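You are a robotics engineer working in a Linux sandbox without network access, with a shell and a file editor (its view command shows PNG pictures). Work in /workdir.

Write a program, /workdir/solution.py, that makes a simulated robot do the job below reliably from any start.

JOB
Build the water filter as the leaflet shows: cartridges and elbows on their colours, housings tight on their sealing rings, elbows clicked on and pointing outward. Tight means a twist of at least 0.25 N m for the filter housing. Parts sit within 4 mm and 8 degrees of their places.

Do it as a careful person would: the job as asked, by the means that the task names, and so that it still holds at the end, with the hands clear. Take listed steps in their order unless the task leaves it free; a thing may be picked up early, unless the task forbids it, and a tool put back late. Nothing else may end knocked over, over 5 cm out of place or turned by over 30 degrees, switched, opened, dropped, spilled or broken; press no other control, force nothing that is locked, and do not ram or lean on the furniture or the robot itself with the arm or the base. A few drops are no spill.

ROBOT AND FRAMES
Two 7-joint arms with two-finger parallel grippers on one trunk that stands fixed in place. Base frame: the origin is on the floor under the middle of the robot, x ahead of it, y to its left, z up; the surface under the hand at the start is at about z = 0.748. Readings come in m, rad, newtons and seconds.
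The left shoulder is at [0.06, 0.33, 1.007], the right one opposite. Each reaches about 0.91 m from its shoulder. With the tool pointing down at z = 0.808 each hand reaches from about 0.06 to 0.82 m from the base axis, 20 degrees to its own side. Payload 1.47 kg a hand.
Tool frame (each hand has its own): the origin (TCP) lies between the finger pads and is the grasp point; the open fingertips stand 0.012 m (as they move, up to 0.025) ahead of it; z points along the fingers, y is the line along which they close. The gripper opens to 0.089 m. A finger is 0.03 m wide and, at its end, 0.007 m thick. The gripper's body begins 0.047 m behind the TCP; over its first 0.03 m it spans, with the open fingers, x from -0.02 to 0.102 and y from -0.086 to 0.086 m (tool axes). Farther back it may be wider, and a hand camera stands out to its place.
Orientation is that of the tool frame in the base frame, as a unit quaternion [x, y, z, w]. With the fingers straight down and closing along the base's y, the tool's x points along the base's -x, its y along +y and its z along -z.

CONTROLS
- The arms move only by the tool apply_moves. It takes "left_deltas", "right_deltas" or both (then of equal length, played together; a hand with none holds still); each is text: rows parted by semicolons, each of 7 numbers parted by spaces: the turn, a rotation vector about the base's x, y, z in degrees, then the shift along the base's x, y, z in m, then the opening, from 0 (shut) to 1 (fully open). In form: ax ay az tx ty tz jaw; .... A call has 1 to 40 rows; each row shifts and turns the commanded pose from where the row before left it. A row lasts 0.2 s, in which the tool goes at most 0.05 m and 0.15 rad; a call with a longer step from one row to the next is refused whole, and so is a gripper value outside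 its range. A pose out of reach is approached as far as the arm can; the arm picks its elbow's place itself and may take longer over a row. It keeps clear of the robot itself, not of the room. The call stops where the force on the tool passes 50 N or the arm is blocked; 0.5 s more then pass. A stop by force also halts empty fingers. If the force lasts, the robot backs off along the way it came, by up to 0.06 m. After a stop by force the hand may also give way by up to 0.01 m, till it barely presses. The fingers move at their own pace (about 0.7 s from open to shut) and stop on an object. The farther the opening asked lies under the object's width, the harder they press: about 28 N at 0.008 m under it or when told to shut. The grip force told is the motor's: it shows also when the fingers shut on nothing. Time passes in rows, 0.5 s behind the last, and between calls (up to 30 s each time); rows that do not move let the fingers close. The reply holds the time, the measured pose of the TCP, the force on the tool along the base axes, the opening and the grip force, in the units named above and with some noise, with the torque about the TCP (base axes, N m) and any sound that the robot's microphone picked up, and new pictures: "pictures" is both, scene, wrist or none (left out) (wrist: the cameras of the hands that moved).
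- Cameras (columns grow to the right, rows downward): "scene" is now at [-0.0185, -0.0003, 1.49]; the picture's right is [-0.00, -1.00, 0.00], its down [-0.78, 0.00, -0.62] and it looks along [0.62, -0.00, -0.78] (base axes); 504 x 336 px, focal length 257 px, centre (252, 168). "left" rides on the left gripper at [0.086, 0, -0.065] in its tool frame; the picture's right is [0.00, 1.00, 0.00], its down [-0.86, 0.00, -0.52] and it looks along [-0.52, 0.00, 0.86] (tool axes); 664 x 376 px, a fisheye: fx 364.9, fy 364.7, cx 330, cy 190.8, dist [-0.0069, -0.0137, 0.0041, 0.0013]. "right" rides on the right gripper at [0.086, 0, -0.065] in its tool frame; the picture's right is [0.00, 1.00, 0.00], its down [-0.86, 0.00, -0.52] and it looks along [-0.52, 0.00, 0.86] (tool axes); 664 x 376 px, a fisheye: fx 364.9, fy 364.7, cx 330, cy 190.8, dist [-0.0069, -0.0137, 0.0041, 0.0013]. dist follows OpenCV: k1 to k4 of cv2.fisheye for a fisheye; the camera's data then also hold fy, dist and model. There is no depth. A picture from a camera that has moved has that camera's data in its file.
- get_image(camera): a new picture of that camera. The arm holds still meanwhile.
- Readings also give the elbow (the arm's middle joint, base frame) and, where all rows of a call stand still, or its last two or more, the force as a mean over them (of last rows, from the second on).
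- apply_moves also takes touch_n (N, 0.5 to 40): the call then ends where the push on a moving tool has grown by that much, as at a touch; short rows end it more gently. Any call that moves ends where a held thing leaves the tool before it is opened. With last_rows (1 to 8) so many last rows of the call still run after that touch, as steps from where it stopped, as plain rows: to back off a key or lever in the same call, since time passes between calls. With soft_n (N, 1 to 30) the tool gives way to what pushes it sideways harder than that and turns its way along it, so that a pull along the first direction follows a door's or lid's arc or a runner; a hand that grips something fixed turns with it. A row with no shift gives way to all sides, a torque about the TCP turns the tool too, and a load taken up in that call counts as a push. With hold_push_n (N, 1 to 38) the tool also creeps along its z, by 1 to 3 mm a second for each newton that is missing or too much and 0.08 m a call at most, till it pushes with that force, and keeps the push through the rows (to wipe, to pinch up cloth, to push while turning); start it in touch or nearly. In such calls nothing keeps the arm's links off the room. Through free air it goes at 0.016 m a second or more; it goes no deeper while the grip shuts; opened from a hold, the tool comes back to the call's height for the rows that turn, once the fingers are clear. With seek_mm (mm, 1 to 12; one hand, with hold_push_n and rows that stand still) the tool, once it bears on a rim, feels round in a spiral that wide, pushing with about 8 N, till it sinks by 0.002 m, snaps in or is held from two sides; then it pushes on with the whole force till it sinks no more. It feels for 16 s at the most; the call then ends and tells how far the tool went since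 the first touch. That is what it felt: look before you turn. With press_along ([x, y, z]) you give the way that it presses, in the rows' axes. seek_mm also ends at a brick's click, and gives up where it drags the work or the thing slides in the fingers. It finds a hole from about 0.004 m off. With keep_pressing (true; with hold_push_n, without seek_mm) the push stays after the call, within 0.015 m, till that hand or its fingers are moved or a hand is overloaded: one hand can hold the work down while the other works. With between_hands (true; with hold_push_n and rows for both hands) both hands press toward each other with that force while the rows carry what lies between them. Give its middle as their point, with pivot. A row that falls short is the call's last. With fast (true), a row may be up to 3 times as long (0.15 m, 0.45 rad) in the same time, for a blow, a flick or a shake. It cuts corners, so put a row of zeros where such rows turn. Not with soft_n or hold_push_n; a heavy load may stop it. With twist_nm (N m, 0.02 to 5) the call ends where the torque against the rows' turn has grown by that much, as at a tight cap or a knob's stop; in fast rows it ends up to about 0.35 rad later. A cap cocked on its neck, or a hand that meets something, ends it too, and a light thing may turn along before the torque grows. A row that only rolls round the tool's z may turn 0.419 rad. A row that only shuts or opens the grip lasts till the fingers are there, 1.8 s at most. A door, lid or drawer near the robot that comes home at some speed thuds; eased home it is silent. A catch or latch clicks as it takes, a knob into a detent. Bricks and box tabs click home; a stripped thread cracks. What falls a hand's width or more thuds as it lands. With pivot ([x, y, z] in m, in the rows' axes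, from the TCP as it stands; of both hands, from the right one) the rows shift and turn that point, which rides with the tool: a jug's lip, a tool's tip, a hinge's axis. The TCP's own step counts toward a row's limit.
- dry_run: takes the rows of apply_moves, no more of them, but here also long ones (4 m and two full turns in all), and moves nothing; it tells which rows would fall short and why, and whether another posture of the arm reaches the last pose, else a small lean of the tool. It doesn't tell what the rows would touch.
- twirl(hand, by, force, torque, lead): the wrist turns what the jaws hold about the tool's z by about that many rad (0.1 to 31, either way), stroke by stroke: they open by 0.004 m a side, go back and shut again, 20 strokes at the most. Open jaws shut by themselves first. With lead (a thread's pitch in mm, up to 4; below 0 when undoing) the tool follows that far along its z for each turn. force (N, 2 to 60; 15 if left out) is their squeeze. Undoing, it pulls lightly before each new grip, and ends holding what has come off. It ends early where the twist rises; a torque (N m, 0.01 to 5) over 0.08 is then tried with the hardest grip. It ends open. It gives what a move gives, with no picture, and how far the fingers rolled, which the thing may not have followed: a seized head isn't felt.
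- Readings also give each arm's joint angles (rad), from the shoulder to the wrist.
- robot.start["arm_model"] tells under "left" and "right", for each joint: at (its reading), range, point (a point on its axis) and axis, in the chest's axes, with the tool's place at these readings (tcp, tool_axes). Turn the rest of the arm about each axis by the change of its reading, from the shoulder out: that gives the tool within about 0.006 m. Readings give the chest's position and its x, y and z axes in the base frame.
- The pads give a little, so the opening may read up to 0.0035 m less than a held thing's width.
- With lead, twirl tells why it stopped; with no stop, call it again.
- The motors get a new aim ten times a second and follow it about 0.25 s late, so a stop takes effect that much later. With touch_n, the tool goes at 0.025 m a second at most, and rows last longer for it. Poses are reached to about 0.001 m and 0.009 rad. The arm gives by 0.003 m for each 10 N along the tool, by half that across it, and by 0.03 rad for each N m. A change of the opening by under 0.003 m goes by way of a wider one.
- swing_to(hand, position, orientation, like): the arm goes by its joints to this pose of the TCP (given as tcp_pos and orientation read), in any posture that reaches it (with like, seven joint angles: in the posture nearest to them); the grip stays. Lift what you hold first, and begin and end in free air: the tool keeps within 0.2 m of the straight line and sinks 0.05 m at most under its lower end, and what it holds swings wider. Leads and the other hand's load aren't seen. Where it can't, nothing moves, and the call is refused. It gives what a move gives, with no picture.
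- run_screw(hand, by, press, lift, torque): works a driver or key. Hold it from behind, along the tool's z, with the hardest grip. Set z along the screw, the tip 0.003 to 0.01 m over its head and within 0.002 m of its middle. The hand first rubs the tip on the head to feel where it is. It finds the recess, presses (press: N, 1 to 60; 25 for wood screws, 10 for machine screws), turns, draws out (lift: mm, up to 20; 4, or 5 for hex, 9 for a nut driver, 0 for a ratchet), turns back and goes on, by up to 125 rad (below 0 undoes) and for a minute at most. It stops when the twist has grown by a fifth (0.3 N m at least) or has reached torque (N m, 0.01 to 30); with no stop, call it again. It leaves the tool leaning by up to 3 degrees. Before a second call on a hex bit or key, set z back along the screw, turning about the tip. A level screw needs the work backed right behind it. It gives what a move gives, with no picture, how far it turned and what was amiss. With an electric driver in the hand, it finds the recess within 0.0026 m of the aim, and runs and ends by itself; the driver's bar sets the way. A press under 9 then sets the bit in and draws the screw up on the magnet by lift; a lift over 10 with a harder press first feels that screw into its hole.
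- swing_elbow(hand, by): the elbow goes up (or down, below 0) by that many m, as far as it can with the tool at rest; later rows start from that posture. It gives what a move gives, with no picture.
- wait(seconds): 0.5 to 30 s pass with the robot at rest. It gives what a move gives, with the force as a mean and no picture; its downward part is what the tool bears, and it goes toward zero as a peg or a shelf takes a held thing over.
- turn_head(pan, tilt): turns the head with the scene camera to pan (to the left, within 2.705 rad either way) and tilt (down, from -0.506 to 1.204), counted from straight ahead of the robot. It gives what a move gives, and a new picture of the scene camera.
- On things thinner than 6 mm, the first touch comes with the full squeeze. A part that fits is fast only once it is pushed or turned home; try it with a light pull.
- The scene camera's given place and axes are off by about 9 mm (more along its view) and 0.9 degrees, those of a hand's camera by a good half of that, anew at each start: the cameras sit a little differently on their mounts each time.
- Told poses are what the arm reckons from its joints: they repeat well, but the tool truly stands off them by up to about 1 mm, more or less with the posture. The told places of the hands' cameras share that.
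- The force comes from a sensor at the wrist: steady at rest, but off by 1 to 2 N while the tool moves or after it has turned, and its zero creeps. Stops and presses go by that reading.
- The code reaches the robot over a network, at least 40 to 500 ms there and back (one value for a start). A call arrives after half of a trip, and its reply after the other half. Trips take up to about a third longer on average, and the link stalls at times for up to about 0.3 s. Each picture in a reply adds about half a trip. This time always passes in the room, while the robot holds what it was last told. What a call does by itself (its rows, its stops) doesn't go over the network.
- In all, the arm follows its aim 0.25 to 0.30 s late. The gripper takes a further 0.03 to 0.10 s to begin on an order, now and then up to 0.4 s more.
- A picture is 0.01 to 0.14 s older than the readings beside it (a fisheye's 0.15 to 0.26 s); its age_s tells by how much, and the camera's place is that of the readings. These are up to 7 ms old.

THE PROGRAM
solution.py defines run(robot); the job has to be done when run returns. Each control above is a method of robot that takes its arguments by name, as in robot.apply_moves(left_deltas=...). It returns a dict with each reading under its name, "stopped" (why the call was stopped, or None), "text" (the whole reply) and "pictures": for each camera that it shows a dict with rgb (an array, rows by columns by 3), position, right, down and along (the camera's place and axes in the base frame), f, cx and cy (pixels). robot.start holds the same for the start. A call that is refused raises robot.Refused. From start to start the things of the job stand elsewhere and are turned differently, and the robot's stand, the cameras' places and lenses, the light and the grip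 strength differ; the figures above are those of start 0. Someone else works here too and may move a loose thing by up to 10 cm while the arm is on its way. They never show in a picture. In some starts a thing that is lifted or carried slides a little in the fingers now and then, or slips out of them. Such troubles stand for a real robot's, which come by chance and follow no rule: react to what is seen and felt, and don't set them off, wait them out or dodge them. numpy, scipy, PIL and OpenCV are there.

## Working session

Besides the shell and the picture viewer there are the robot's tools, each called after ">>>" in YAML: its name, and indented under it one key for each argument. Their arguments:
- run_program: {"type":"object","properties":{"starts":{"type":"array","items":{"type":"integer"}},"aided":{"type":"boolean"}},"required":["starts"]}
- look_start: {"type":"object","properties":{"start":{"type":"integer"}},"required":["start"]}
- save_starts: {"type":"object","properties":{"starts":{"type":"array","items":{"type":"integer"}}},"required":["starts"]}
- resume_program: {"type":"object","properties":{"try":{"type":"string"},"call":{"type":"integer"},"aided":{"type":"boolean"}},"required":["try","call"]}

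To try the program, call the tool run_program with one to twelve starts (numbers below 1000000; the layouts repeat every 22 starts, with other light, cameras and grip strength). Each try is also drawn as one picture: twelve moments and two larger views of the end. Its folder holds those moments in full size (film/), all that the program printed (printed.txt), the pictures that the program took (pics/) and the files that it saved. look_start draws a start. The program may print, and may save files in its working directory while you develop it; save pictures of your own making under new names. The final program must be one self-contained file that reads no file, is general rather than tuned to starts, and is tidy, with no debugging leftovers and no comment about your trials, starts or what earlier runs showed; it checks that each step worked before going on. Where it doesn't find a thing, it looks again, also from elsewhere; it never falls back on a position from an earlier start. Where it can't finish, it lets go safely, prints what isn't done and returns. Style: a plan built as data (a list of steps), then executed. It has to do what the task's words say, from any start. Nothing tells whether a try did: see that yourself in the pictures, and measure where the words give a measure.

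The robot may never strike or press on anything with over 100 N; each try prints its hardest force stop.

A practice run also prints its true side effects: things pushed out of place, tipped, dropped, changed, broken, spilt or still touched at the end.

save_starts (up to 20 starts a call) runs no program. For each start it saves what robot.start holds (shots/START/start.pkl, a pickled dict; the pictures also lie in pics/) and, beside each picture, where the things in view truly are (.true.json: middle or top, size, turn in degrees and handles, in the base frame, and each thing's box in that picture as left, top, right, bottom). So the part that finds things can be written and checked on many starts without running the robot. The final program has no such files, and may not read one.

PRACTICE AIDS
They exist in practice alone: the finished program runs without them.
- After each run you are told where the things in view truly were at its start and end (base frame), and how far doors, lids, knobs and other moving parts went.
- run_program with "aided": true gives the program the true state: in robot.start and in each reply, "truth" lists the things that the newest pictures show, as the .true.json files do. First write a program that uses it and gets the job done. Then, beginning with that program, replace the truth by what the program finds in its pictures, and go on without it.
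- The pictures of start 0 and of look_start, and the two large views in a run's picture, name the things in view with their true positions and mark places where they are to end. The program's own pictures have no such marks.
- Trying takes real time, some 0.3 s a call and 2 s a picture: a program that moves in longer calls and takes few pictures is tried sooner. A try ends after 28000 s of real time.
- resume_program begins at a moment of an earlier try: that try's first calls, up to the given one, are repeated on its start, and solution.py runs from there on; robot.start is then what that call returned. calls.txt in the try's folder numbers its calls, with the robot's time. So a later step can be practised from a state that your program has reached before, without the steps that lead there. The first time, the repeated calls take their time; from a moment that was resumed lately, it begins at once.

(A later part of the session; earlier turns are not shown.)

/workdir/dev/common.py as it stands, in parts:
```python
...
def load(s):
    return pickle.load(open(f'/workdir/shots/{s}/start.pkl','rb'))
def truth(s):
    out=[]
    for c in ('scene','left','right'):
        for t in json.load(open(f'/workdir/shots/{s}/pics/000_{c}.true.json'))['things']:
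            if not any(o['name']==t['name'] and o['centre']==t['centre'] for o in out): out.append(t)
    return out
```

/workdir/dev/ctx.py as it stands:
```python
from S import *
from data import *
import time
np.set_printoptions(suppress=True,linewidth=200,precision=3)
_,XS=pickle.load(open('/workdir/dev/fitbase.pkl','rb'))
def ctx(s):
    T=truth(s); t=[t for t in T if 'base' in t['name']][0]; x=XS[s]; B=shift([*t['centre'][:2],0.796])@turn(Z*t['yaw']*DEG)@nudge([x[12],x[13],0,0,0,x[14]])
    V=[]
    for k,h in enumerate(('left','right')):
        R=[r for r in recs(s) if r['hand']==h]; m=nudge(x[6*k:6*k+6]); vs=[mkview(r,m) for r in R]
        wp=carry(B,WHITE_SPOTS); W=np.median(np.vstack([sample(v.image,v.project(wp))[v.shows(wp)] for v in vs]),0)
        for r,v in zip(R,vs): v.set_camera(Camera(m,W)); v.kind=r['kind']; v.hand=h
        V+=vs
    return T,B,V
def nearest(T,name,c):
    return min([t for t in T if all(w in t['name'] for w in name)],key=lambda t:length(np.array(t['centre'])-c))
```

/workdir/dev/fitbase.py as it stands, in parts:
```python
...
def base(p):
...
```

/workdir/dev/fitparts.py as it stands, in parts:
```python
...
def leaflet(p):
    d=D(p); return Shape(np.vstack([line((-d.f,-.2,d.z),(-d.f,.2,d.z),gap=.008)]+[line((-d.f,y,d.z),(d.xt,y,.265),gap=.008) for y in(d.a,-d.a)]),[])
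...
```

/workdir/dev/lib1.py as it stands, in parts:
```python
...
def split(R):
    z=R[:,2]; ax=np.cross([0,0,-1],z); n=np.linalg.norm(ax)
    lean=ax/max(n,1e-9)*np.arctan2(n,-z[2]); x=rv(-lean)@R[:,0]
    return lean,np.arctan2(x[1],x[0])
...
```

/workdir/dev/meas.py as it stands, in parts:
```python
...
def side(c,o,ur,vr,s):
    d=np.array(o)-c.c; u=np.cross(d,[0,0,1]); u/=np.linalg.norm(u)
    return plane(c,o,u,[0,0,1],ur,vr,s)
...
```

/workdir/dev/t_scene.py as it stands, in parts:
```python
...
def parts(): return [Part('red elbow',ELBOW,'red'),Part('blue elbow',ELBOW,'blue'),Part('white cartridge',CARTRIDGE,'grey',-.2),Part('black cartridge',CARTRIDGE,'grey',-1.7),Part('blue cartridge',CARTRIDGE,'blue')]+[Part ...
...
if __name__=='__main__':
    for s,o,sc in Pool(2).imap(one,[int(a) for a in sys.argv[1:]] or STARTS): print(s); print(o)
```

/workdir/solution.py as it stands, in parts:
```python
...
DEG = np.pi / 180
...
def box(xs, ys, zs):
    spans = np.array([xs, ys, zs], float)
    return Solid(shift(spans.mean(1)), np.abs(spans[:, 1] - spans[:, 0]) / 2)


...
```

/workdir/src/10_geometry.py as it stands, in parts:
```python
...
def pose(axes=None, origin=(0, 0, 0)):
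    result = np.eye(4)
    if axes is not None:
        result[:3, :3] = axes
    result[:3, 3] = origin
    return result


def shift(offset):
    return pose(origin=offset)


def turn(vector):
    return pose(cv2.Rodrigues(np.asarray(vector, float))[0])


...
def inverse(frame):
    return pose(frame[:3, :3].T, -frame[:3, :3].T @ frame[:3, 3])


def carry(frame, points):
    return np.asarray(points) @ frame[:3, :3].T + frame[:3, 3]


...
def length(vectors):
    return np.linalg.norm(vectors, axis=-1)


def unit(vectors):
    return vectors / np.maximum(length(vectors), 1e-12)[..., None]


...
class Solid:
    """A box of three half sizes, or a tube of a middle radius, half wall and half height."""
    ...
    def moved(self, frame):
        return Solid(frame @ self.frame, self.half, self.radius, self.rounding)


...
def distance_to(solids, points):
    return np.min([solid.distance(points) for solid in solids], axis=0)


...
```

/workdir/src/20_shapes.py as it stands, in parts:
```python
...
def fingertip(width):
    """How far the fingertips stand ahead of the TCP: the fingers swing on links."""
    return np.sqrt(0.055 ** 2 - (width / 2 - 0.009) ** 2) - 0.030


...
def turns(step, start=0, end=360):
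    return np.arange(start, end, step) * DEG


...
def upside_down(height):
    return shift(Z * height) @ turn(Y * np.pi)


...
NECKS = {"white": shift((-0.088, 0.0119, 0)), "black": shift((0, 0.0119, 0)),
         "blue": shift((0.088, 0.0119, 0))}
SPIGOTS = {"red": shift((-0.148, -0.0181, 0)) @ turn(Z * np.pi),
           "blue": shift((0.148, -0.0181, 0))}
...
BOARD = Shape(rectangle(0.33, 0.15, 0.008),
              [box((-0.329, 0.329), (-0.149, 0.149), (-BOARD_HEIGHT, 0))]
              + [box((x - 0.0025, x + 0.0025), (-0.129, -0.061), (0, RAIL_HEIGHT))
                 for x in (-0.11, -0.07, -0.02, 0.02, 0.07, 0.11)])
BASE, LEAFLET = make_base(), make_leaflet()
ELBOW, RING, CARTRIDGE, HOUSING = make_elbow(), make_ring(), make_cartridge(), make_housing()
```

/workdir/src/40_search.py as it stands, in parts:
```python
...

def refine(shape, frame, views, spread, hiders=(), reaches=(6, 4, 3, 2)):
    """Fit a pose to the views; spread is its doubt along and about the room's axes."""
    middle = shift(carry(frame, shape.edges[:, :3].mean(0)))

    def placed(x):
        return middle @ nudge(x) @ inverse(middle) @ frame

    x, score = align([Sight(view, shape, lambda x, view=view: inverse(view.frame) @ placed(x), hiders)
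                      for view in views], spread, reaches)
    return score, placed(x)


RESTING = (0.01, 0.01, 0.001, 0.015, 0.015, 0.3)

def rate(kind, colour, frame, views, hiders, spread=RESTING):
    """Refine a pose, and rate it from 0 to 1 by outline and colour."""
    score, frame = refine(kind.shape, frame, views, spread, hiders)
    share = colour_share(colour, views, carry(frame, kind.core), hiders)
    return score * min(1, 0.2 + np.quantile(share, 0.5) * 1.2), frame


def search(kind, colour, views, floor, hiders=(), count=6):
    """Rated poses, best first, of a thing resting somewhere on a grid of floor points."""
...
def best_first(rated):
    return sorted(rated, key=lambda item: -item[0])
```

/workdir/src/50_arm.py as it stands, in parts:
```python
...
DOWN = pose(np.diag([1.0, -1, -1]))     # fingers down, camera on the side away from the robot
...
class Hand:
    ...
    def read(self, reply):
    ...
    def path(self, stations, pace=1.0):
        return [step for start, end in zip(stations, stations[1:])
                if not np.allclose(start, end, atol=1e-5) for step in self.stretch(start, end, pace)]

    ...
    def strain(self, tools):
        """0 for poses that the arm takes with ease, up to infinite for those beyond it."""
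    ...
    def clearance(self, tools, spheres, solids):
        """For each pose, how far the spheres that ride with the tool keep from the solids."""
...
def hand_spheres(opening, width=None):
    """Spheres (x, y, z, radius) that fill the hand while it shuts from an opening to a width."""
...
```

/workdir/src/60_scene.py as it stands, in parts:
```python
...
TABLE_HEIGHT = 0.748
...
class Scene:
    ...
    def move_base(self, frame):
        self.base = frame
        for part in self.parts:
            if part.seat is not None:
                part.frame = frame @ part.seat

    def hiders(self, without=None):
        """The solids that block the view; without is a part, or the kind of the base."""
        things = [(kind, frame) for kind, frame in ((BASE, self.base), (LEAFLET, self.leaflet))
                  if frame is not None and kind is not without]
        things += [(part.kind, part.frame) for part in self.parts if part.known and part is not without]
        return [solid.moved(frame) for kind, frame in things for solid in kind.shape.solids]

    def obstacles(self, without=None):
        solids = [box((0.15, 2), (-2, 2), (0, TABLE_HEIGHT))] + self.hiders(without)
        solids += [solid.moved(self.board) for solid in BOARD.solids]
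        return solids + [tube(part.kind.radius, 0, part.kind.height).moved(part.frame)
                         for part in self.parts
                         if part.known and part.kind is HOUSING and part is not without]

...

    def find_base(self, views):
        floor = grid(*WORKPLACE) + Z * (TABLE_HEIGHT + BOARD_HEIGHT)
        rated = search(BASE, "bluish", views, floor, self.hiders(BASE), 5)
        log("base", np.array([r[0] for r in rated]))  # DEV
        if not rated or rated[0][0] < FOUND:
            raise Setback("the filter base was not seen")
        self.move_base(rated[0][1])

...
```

```bash
cd /workdir && python - <<'E'
p='src/60_scene.py'; s=open(p).read()
s=s.replace('''        rated = search(BASE, "bluish", views, floor, self.hiders(BASE), 5)
''','''        rated = best_first(found for colour in ("blue", "bluish")
                           for found in search(BASE, colour, views, floor, count=5))
''')
s=s.replace('''    def obstacles(self, without=None):
        solids = [box((0.15, 2), (-2, 2), (0, TABLE_HEIGHT))] + self.hiders(without)
        solids += [solid.moved(self.board) for solid in BOARD.solids]
''','''    def ground(self):
        return [box((0.15, 2), (-2, 2), (0, TABLE_HEIGHT)), BOARD.solids[0].moved(self.board)]

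    def obstacles(self, without=None):
        solids = self.hiders(without) + [rail.moved(self.board) for rail in BOARD.solids[1:]]
''')
s=s.replace('''    def find_base(self, views):''','''    def free_spots(self, part, count=3):
        """Level places with room round them, in front of the robot where both hands reach."""
        floor = self.floor((0.28, 0.62), (-0.34, 0.34))
        heights = floor[..., 2]
        level = ndimage.maximum_filter(heights, 31, mode="constant", cval=9) == heights
        points = floor[level & (ndimage.minimum_filter(heights, 31) == heights) & (heights > 0)]
        room = distance_to(self.obstacles(part), points + 0.01 * Z)
        merit = np.minimum(room, 0.14) - 0.2 * length(points[:, :2] - (0.4, 0))
        spots = []
        for index in np.argsort(-merit):
            if room[index] > 0.065 and all(length(points[index] - spot) > 0.1 for spot in spots):
                spots.append(points[index])
        return spots[:count]

    def find_base(self, views):''')
open(p,'w').write(s)
p='src/40_search.py'; s=open(p).read()
s=s.replace('''def refine(shape, frame, views, spread, hiders=(), reaches=(6, 4, 3, 2)):
    """Fit a pose to the views; spread is its doubt along and about the room's axes."""
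    middle = shift(carry(frame, shape.edges[:, :3].mean(0)))
''','''def refine(shape, frame, views, spread, hiders=(), reaches=(6, 4, 3, 2), axes=None):
    """Fit a pose to the views; spread is its doubt along and about the axes, or the room's."""
    middle = pose(axes, carry(frame, shape.edges[:, :3].mean(0)))
''')
s=s.replace('''def rate(kind, colour, frame, views, hiders, spread=RESTING):
    """Refine a pose, and rate it from 0 to 1 by outline and colour."""
    score, frame = refine(kind.shape, frame, views, spread, hiders)''','''def rate(kind, colour, frame, views, hiders, spread=RESTING, **options):
    """Refine a pose, and rate it from 0 to 1 by outline and colour."""
    score, frame = refine(kind.shape, frame, views, spread, hiders, **options)''')
open(p,'w').write(s)
E
cat > src/70_routes.py <<'E'


# ---------------------------------------------------------------------------
# Choosing grasps, and routes on which a part is set down and taken anew
# ---------------------------------------------------------------------------

SLACK = 0.01        # how much wider than a part the fingers open
HOVER = 0.045       # how far above a grasp the hand stops to look
REGRASP_COST = 2.0


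@dataclass(eq=False)
class Grasp:
    """A pinch across a part's axis, with the fingers tilted against that axis."""
    tool: np.ndarray    # the tool's pose in the part's frame
    width: float
    tilt: float
    fitting: bool       # whether the part can be fitted on the base when held like this
    cost: float


def pinch(width, tilt, on_part, on_pad, fitting, spin=0.0, cost=0.0):
    """The grasp that brings a point of the part to (x, distance from the tip) of the pads."""
    pad = np.array([on_pad[0], 0, fingertip(width) - on_pad[1]])
    tool = shift(on_part) @ turn(Z * spin) @ DOWN @ turn(Y * tilt) @ shift(-pad)
    return Grasp(tool, width, tilt, fitting, cost)


def pinches(width, heights, depth, steepest, spin=0.0, aside=0.0):
    """Grasps of all tilts. The steep ones reach only depth past the axis, for a lying part."""
    grasps = []
    for tilt in turns(15, -135, 136):
        cos, sin = np.cos(tilt), abs(np.sin(tilt))
        over = max(0, 0.016 * abs(cos) + 0.014 * sin - depth) * (abs(tilt) > 40 * DEG)
        grasps.append(pinch(width, tilt, (aside, 0, np.interp(cos, (-0.5, 0.5), heights)),
                            (over * np.sign(tilt) * cos, 0.014 - over * sin),
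                            sin < np.sin(steepest), spin))
    return grasps


GRASPS = {
    ELBOW: [grasp for spin in (0, np.pi)
            for grasp in pinches(0.02, (0.022, 0.025), 0.008, 31 * DEG, spin)
            + pinches(0.028, (0.024, 0.024), 0.008, 0, spin + np.pi / 2, 0.004)],
    RING: [pinch(0.059, tilt, Z * RING.height / 2, (0.015 * tilt, 0.0045), True)
           for tilt in turns(15, -15, 16)],
    CARTRIDGE: pinches(0.0345, (0.02, 0.06), 0.0155, 46 * DEG),
    HOUSING: pinches(0.059, (0.025, 0.081), 0.02, 31 * DEG),
}


def backed(tools, distance):
    """The poses moved upward by that distance, as nearly as the gap between the fingers lets."""
    closing = tools[..., :3, 1]
    result = tools.copy()
    result[..., :3, 3] += distance * unit(Z - closing * closing[..., 2:])
    return result


def effort(hand, tools, width, rise, scene, part):
    """The cost of coming down from rise above each of the poses and gripping that width there."""
    stages = [backed(tools, distance) for distance in np.linspace(0, rise, 3 if rise else 1)]
    costs = np.max([hand.strain(stage) for stage in stages], axis=0)
    spheres = hand_spheres(width + SLACK, width)
    for solids, weight in ((scene.ground(), 0), (scene.obstacles(part), 3)):
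        left = np.isfinite(costs)
        gaps = np.min([hand.clearance(stage[left], spheres, solids) for stage in stages], axis=0)
        costs[left] += np.where(gaps > 0.0003, weight * np.exp(-np.abs(gaps) / 0.006), np.inf)
    return costs


class Station:
    """A pose of a part, with the best tool pose and its cost for each hand and grasp."""

    def __init__(self, hands, scene, part, frame, rise=HOVER):
        self.frame = frame
        grasps = GRASPS[part.kind]
        spins = np.array([turn(Z * spin) for spin in turns(10 if part.kind.round else 360)])
        tools = frame @ spins @ np.array([grasp.tool for grasp in grasps])[:, None]
        widths = np.array([grasp.width for grasp in grasps])
        costs = np.zeros((len(hands), *tools.shape[:2]))
        for (index, hand), width in itertools.product(enumerate(hands), set(widths)):
            alike = widths == width
            costs[index, alike] = effort(hand, tools[alike].reshape(-1, 4, 4), width, rise,
                                         scene, part).reshape(-1, len(spins))
        self.costs = costs.min(2) + [grasp.cost for grasp in grasps]
        self.tools = tools[np.arange(len(grasps)), costs.argmin(2)]


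@dataclass
class Leg:
    """One carry of a part: the tool's poses where it is taken and where it is left."""
    hand: Hand
    grasp: Grasp
    start: np.ndarray
    end: np.ndarray
    last: bool


def stopovers(hands, scene, part):
    return [Station(hands, scene, part, shift(spot) @ turn(Z * angle) @ rest)
            for spot in scene.free_spots(part)
            for rest, angles in part.kind.rests
            for angle in (turns(60) if len(angles) > 1 else angles)]


def first_leg(hands, scene, part, goals, rise):
    """The first leg of the cheapest route to one of the goals; with none, to any free spot."""
    grasps = GRASPS[part.kind]
    start = Station(hands, scene, part, part.frame)
    ends = [Station(hands, scene, part, goal, rise) for goal in goals]
    unfit = np.where([grasp.fitting for grasp in grasps], 0, np.inf)
    direct = onward = [end.costs + unfit for end in ends]
    if not goals or np.min(start.costs + direct) > 2 * REGRASP_COST:
        stops = stopovers(hands, scene, part)
        ends += stops
        onward = direct or [stop.costs for stop in stops]
        for _ in range(3 * bool(goals)):
            best = np.min(onward, axis=0)
            onward = direct + [stop.costs + REGRASP_COST + np.min(stop.costs + best) for stop in stops]
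    totals = np.array([start.costs + costs for costs in onward])
    if not np.isfinite(totals).any():
        return None
    end, hand, grasp = np.unravel_index(totals.argmin(), totals.shape)
    log("leg", part.name, hands[hand].side, "tilt", round(grasps[grasp].tilt / DEG), "w", grasps[grasp].width, "cost", start.costs[hand, grasp], ends[end].costs[hand, grasp], totals.min(), "to", ends[end].frame[:3, 3], ends[end].frame[:3, 2], end < len(goals))  # DEV
    return Leg(hands[hand], grasps[grasp], start.tools[hand, grasp], ends[end].tools[hand, grasp],
               end < len(goals))
E
python - <<'E'
import json
d=json.load(open('/workdir/shots/1/pics/000_scene.true.json'))
print(json.dumps(d)[:2500])
E
cat dev/common.py; cat runs/006_start0/calls.txt | head -5 | cut -c1-200
```

```text
{"time_s": 0.0, "things": [{"name": "filter base", "centre": [0.68, 0.109, 0.79], "size": [0.33, 0.11, 0.06], "yaw": -90.0, "tilt": 0, "foot_top_z": [0.76, 0.82], "box": [206, 136, 275, 156]}, {"name": "sealing ring", "centre": [0.534, 0.198, 0.77], "size": [0.059, 0.059, 0.004], "yaw": -90.0, "tilt": 0, "foot_top_z": [0.768, 0.773], "box": [213, 165, 226, 176]}, {"name": "white filter cartridge", "centre": [0.853, 0.376, 0.766], "size": [0.036, 0.036, 0.08], "yaw": 88.0, "tilt": 90, "foot_top_z": [0.741, 0.791]}, {"name": "sealing ring", "centre": [0.535, 0.108, 0.77], "size": [0.059, 0.059, 0.004], "yaw": -90.0, "tilt": 0, "foot_top_z": [0.768, 0.773], "box": [233, 165, 246, 176]}, {"name": "black filter cartridge", "centre": [0.441, 0.235, 0.788], "size": [0.036, 0.036, 0.08], "yaw": 163.0, "tilt": 0, "foot_top_z": [0.748, 0.828], "box": [201, 177, 213, 194]}, {"name": "sealing ring", "centre": [0.535, 0.018, 0.77], "size": [0.059, 0.059, 0.004], "yaw": -90.0, "tilt": 0, "foot_top_z":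 [0.768, 0.773], "box": [253, 165, 266, 176]}, {"name": "blue filter cartridge", "centre": [0.441, 0.321, 0.788], "size": [0.036, 0.036, 0.08], "yaw": -161.0, "tilt": 0, "foot_top_z": [0.748, 0.828], "box": [180, 176, 194, 194]}, {"name": "filter housing", "centre": [0.406, -0.141, 0.778], "size": [0.059, 0.059, 0.099], "yaw": 93.0, "tilt": 90, "foot_top_z": [0.736, 0.819], "box": [289, 181, 307, 209]}, {"name": "filter housing", "centre": [0.837, -0.198, 0.777], "size": [0.059, 0.059, 0.099], "yaw": -94.0, "tilt": 90, "foot_top_z": [0.737, 0.817]}, {"name": "filter housing", "centre": [0.671, -0.302, 0.778], "size": [0.059, 0.059, 0.099], "yaw": 180.0, "tilt": 90, "foot_top_z": [0.738, 0.817], "box": [314, 142, 338, 154]}, {"name": "red elbow connector", "centre": [0.452, -0.073, 0.759], "size": [0.027, 0.02, 0.033], "yaw": 89.0, "tilt": 90, "foot_top_z": [0.745, 0.772], "box": [277, 184, 285, 192]}, {"name": "blue elbow connector", "centre": [0.762, 0.227, 0.776], "size": [0.027, 0.02, 0.033], "yaw": -23.0, "tilt": 0, "foot_top_z": [0.76, 0.793]}, {"name": "green draining board", "centre": [0.63, 0.109, 0.758], "size": [0.66, 0.3, 0.02], "yaw": -90.0, "tilt": 0, "foot_top_z": [0.748, 0.768], "box": [165, 135, 314, 184]}]}
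import pickle, json, numpy as np, cv2, glob, os
def load(s):
    return pickle.load(open(f'/workdir/shots/{s}/start.pkl','rb'))
def truth(s):
    out=[]
    for c in ('scene','left','right'):
        for t in json.load(open(f'/workdir/shots/{s}/pics/000_{c}.true.json'))['things']:
            if not any(o['name']==t['name'] and o['centre']==t['centre'] for o in out): out.append(t)
    return out
1 6.9 s apply_moves
2 13.8 s apply_moves
3 16.1 s apply_moves
4 17.6 s apply_moves
5 19.7 s apply_moves
```

```bash
cd /workdir/dev && export OMP_NUM_THREADS=1 OPENBLAS_NUM_THREADS=1; python - <<'E'
s=open('t_scene.py').read()
s=s.replace("print(s); print(o)","print(s); print(o); pickle.dump(dict(base=sc.base,board=sc.board,leaflet=sc.leaflet,table=(sc.table.frame,sc.table.half),parts=[p.frame for p in sc.parts]),open(f'scene{s}.pkl','wb'))")
open('t_scene.py','w').write(s)
E
python t_scene.py > o.txt 2>&1; grep -E "^[0-9]+$|BAD|time|Error|Setback" o.txt | cut -c1-150 | paste - - - - | cut -c1-250
```

```text
1	time 32.57962226867676	3	time 25.112350463867188
4	time 29.020232915878296	6	time 28.009053945541382
7	time 25.804850578308105	9	time 22.08157753944397
10	time 22.637117862701416	11	time 28.786112546920776
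17	time 25.458481311798096	18	time 24.89550495147705
19	time 23.698849201202393	21	time 22.380733489990234
```

```bash
cd /workdir/dev && export OMP_NUM_THREADS=1 OPENBLAS_NUM_THREADS=1; cat > t_plan.py <<'E'
from t_scene import *
import common,os,types
def scene(s):
    sc=Scene(parts())
    if os.path.exists(f'scene{s}.pkl'):
        d=pickle.load(open(f'scene{s}.pkl','rb')); sc.base,sc.board,sc.leaflet,sc.table=d['base'],d['board'],d['leaflet'],Solid(*d['table'])
        for p,f in zip(sc.parts,d['parts']): p.frame,p.known=f,True
        return sc
    T=common.truth(s); g=lambda n:[t for t in T if all(w in t['name'] for w in n.split())]
    b=g('base')[0]; sc.base=shift([*b['centre'][:2],.796])@turn(Z*b['yaw']*DEG); b=g('board')[0]; sc.board=shift([*b['centre'][:2],.76])@turn(Z*b['yaw']*DEG)
    sc.leaflet=shift([b['centre'][0]+.305,b['centre'][1],.748]); sc.table=box((.25,1.05),(-.62,.62),(.708,.748))
    for p in sc.parts:
        t=g(p.name)[0]; T.remove(t); p.known=True
        p.frame=shift(t['centre'])@(turn(Z*(t['yaw']+90)*DEG)@turn(Y*np.pi/2) if t['tilt']>30 else turn(Z*t['yaw']*DEG))@shift(-Z*p.kind.height/2)
    return sc
def one(s):
  with contextlib.redirect_stdout(io.StringIO()) as o:
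    sc=scene(s); rb=types.SimpleNamespace(start=common.load(s)); H=[Hand(rb,'left'),Hand(rb,'right')]; P=sc.parts; out=f"{s} leaflet {sc.leaflet[:2,3]-sc.board[:2,3]}"; t0=time.time()
    jobs=[(P[0],SPIGOTS['red'],.04),(P[1],SPIGOTS['blue'],.04)]+[(p,n@shift(Z*.008),.03) for p,n in zip(P[5:8],NECKS.values())]+[(p,n,.04) for p,n in zip(P[2:5],NECKS.values())]+[(p,NECKS[n]@shift(Z*.012),.085) for p,n in zip(P[8:],('black','white','blue'))]
    for p,seat,rise in jobs:
        goals=[sc.base@seat]+([sc.base@seat@upside_down(.08)] if p.kind is CARTRIDGE else []); out+=' | '+p.kind.name[0]
        for k in range(5):
            leg=first_leg(H,sc,p,goals,rise)
            if leg is None: out+=' NONE'; break
            e=[effort(leg.hand,t[None],leg.grasp.width,r,sc,p)[0] for t,r in((leg.start,HOVER),(leg.end,rise if leg.last else HOVER))]
            out+=f" {leg.hand.side[0]}{leg.grasp.tilt/DEG:.0f}"+(f"({e[0]:.1f},{e[1]:.1f})" if max(e)>1.2 else '')
            p.frame=leg.end@inverse(leg.grasp.tool)
            if leg.last: break
        p.seat=seat; sc.move_base(sc.base)
  return out+f' t={time.time()-t0:.0f}',o.getvalue()
if __name__=='__main__':
    a=[int(a) for a in sys.argv[1:]]
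    for o,l in Pool(2).imap(one,a or range(22)): print(o); print(l if a else '',end='')
E
python t_plan.py
```

```text
0 leaflet [0.305 0.   ] | e l0(0.1,1.5) | e r0(0.1,1.6) | r l0(0.9,1.3) | r l0(0.9,1.5) | r r0(0.9,1.5) | c l15 | c l15 | c r15 | h l-30 | h r30 | h r15 t=3
1 leaflet [ 0.283 -0.024] | e NONE | e l0(1.9,1.9) | r l0(1.2,1.3) | r l0(1.2,1.4) | r l0(1.0,1.7) | c l-45 | c l15 | c l15 | h l-30 | h r45 l15 | h r120 l-30 t=7
2 leaflet [0.305 0.   ] | e r30 l0(0.0,1.4) | e l15(1.8,1.9) | r l0(1.0,1.3) | r l0(1.0,1.6) | r r0(1.0,1.5) | c l15 | c l15 | c l135 | h r-30 | h r30 | h l90 r-30 t=8
3 leaflet [0.302 0.012] | e r15 l15(0.0,1.4) | e NONE | r l15(1.2,2.5) | r r15(1.1,2.5) | r r0(1.2,1.6) | c l135 | c l30 | c r30 | h r30 | h l-30 | h r15 t=4
4 leaflet [ 0.3   -0.044] | e l30(2.9,0.1) l0(0.0,1.5) | e l-30(0.3,1.9) | r l0(1.1,1.5) | r l0(1.0,1.8) | r l15(1.0,2.6) | c l15 | c l135 | c l30 | h l15 | h l30 | h r30 t=4
5 leaflet [0.305 0.   ] | e l0(0.0,1.6) | e l15 r0(0.0,1.4) | r l0(1.0,1.4) | r l0(1.0,1.6) | r r0(1.0,1.4) | c l15 | c l15 | c l30 | h r-30(1.3,0.8) | h r105 l-30 | h r15 t=5
6 leaflet [0.28  0.007] | e l-15(0.1,1.6) | e NONE | r l0(1.0,1.4) | r l0(1.0,1.7) | r r0(1.0,1.5) | c l15 | c r135 | c r30 | h l15 | h l-30 | h r105 r-30 t=5
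7 leaflet [ 0.272 -0.006] | e r30(0.3,1.5) | e r0(0.0,1.5) | r l0(0.9,1.6) | r r0(2.9,1.4) | r r0(1.1,1.3) | c l15 | c l15 | c r0 | h r15 | h l-30 | h r105 r-30 t=5
8 leaflet [0.305 0.   ] | e l0(0.0,1.5) | e r30(1.0,1.5) | r l0(0.9,1.4) | r l0(0.9,1.6) | r r0(0.9,1.6) | c l135 | c l15 | c l15 | h l15 | h r-30(0.8,1.7) | h r-30 t=2
9 leaflet [0.296 0.026] | e l0(0.0,1.5) | e l15(0.2,1.4) | r l0(1.0,1.3) | r l0(1.0,1.3) | r l0(1.0,1.5) | c l0 | c l0 | c l30 | h l-30 | h l15 | h r30 t=2
10 leaflet [ 0.276 -0.017] | e NONE | e NONE | r l0(1.1,1.3) | r l0(1.1,1.4) | r l0(1.0,1.7) | c l0 | c l15 | c l15 | h l15 | h l15 | h r15 t=5
11 leaflet [0.298 0.008] | e NONE | e r15(0.7,1.7) | r l0(1.0,1.3) | r l0(1.0,1.5) | r r0(1.1,1.5) | c l15 | c l120 l135 | c l15 | h l15 | h l15 | h r15 t=5
12 leaflet [0.305 0.   ] | e r15 l0(0.0,1.4) | e l0(0.0,2.2) | r l0(0.9,1.3) | r l0(0.9,1.4) | r l0(0.9,1.7) | c l0 | c l15 | c r-45 | h l15 | h l15 | h r15 t=4
13 leaflet [0.305 0.   ] | e l-15(0.1,1.5) | e l15 r15(0.0,1.5) | r l0(0.9,1.7) | r l15(1.0,2.5) | r r15(1.0,2.5) | c l15 | c l15 | c l30 | h r30 | h r90 l-30 | h r30 t=5
14 leaflet [0.305 0.   ] | e r0 l0(0.0,1.5) | e l45 r15(0.0,1.4) | r l0(1.0,1.6) | r l15(1.0,2.5) | r r15(1.0,2.5) | c l15 | c l15 | c l30 | h r30 | h l15 | h r30 t=5
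15 leaflet [0.305 0.   ] | e l0(0.0,1.6) | e r30(0.8,1.5) | r l0(1.0,1.4) | r l0(1.0,1.6) | r r0(1.0,1.4) | c l15 | c l15 | c r15 | h r-30 | h r30 | h r15 t=2
16 leaflet [0.305 0.   ] | e l0(0.0,1.5) | e l15(0.2,1.5) | r l0(2.0,1.3) | r l0(1.2,1.3) | r l0(1.3,1.6) | c l0 | c l15 | c l15 | h l15 | h l30 | h r15 t=2
17 leaflet [0.28  0.057] | e r-15(0.9,1.9) | e r15(0.3,1.5) | r l0(1.0,1.5) | r r0(1.0,1.4) | r r0(1.0,1.3) | c r15 | c r15 | c r30 | h r15 | h r-30(1.3,0.9) | h r105 r-30 t=4
18 leaflet [ 0.282 -0.066] | e r0 l0(0.0,1.5) | e NONE | r l0(1.0,1.4) | r l0(1.1,1.5) | r l0(1.0,1.8) | c l15 | c l15 | c l15 | h l15 | h l30 | h l30 t=6
19 leaflet [0.304 0.012] | e r30 l0(0.0,1.5) | e l-15(0.9,2.0) | r l0(1.0,1.5) | r l0(2.6,1.6) | r l15(1.0,2.5) | c l15 | c l15 | c l15 | h l15 | h r45 l15 | h r30 t=5
20 leaflet [0.305 0.   ] | e r15(1.5,0.0) l0(0.0,1.4) | e NONE | r l0(0.9,1.4) | r r0(0.9,1.6) | r r0(0.9,1.4) | c l15 | c l15 | c l-45 | h r-90 r-30 | h r30 | h r15 t=7
21 leaflet [0.279 0.002] | e r15(0.0,1.4) | e l0(0.3,1.5) | r l0(1.0,1.5) | r l0(1.0,1.3) | r l0(1.0,1.3) | c l15 | c r135 | c l15 | h l15 | h r15 | h l30 t=2
```

```bash
cd /workdir/dev && export OMP_NUM_THREADS=1 OPENBLAS_NUM_THREADS=1; cat > t3.py <<'E'
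from t_plan import *
for s,k in((18,1),(20,1),(10,0),(3,1),(11,0)):
    sc=scene(s); rb=types.SimpleNamespace(start=common.load(s)); H=[Hand(rb,'left'),Hand(rb,'right')]; p=sc.parts[k]
    print(s,p.frame[:3,3],'x',p.frame[:3,0],'z',p.frame[:3,2])
    for h in H:
        o=[]
        for i,g in enumerate(GRASPS[ELBOW]):
            t=(p.frame@g.tool)[None]; st=max(h.strain(t)[0],h.strain(backed(t,HOVER))[0])
            if np.isfinite(st):
                sp=hand_spheres(g.width+SLACK,g.width); o.append(f"{i//19}:{g.tilt/DEG:.0f} s{st:.1f} g{1000*h.clearance(t,sp,sc.ground())[0]:.0f} o{1000*h.clearance(t,sp,sc.obstacles(p))[0]:.0f}")
        print(h.side,' | '.join(o))
    print(sc.free_spots(p))
E
python t3.py
```

```text
18 [0.833 0.44  0.749] x [ 0.452 -0.892 -0.006] z [ 0.003 -0.005  1.   ]
left 1:30 s0.2 g-1 o50 | 1:45 s0.2 g-7 o29 | 1:60 s0.4 g-4 o6
right 
[array([0.364, 0.012, 0.748]), array([ 0.356, -0.088,  0.748]), array([0.352, 0.112, 0.748])]
20 [0.726 0.336 0.748] x [-0.857 -0.515  0.   ] z [0. 0. 1.]
left 0:-60 s0.9 g-31 o-28 | 0:-45 s0.7 g-14 o-20 | 1:-15 s0.4 g-5 o18 | 1:0 s0.0 g-2 o13 | 1:15 s0.0 g-1 o2 | 1:30 s0.1 g-1 o-9 | 1:45 s0.2 g3 o-22 | 1:60 s0.4 g3 o-22 | 2:0 s0.1 g-1 o2 | 2:15 s0.0 g-4 o-9 | 2:30 s0.1 g-5 o-17 | 2:45 s0.2 g-8 o-20 | 2:60 s0.4 g-7 o-28 | 3:-60 s0.6 g-32 o-22 | 3:-45 s0.4 g-3 o-22 | 3:-30 s0.3 g-1 o-9 | 3:-15 s0.3 g-1 o-2 | 3:0 s0.3 g-2 o2 | 3:15 s0.6 g-5 o15
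right 
[array([0.348, 0.004, 0.748]), array([0.348, 0.104, 0.748]), array([0.352, 0.204, 0.748])]
10 [ 0.577 -0.243  0.759] x [-0.985 -0.029 -0.173] z [ 0.032 -0.999 -0.012]
left 1:105 s0.5 g-1 o5 | 1:120 s0.2 g-1 o-14 | 1:135 s0.2 g-1 o-18 | 3:-135 s0.6 g-17 o-18 | 3:-120 s0.6 g-1 o-14 | 3:-105 s0.9 g-1 o5
right 1:30 s0.5 g-49 o50 | 1:45 s0.3 g-7 o50 | 1:60 s0.2 g-1 o50 | 1:75 s0.1 g-1 o50 | 1:90 s0.1 g-2 o28 | 1:105 s0.1 g-1 o5 | 1:120 s0.2 g-1 o-14 | 1:135 s0.4 g-1 o-18 | 3:-135 s0.2 g-17 o-18 | 3:-120 s0.1 g-1 o-14 | 3:-105 s0.1 g-1 o5 | 3:-90 s0.1 g-2 o13 | 3:-75 s0.1 g-1 o15 | 3:-60 s0.2 g-1 o28 | 3:-45 s0.3 g-1 o49 | 3:-30 s0.5 g-14 o50
[array([ 0.34 , -0.084,  0.748]), array([0.34 , 0.184, 0.748]), array([ 0.34 , -0.276,  0.748])]
3 [0.5   0.094 0.759] x [ 0.091 -0.979 -0.185] z [-0.996 -0.093  0.002]
left 1:-120 s0.5 g-1 o15 | 1:-105 s0.2 g-1 o28 | 1:-90 s0.0 g-1 o37 | 1:-75 s0.0 g-1 o37 | 1:-60 s0.1 g-1 o35 | 1:-45 s0.2 g-1 o34 | 1:-30 s0.4 g-14 o36 | 3:30 s0.9 g-47 o36 | 3:45 s0.7 g-5 o34 | 3:60 s0.6 g-1 o35 | 3:75 s0.5 g-1 o37 | 3:90 s0.5 g-1 o37 | 3:105 s0.7 g-1 o31 | 3:120 s1.0 g-1 o22
right 1:-120 s0.4 g-1 o15 | 1:-105 s0.1 g-1 o28 | 1:-90 s0.0 g-1 o37 | 1:-75 s0.0 g-1 o37 | 1:-60 s0.1 g-1 o35 | 1:-45 s0.2 g-1 o34 | 1:-30 s0.4 g-14 o36 | 3:30 s0.7 g-47 o36 | 3:45 s0.6 g-5 o34 | 3:60 s0.5 g-1 o35 | 3:75 s0.5 g-1 o37 | 3:90 s0.5 g-1 o37
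[array([0.38 , 0.072, 0.748]), array([0.436, 0.156, 0.748]), array([0.34 , 0.184, 0.748])]
11 [ 0.757 -0.292  0.758] x [-0.976 -0.131 -0.172] z [ 0.132 -0.991  0.005]
left 
right 1:45 s0.6 g-6 o50 | 1:60 s0.3 g-1 o50 | 1:75 s0.1 g-2 o50 | 1:90 s0.1 g-2 o50 | 1:105 s0.1 g-2 o41 | 1:120 s0.2 g-1 o12 | 1:135 s0.4 g-1 o-23 | 3:-135 s0.3 g-19 o-50 | 3:-120 s0.2 g-1 o-33 | 3:-105 s0.1 g-2 o-17 | 3:-90 s0.1 g-2 o4 | 3:-75 s0.2 g-2 o25 | 3:-60 s0.4 g-1 o50 | 3:-45 s0.8 g-1 o50
[array([0.34 , 0.16 , 0.748]), array([0.34 , 0.056, 0.748]), array([ 0.34 , -0.232,  0.748])]
```

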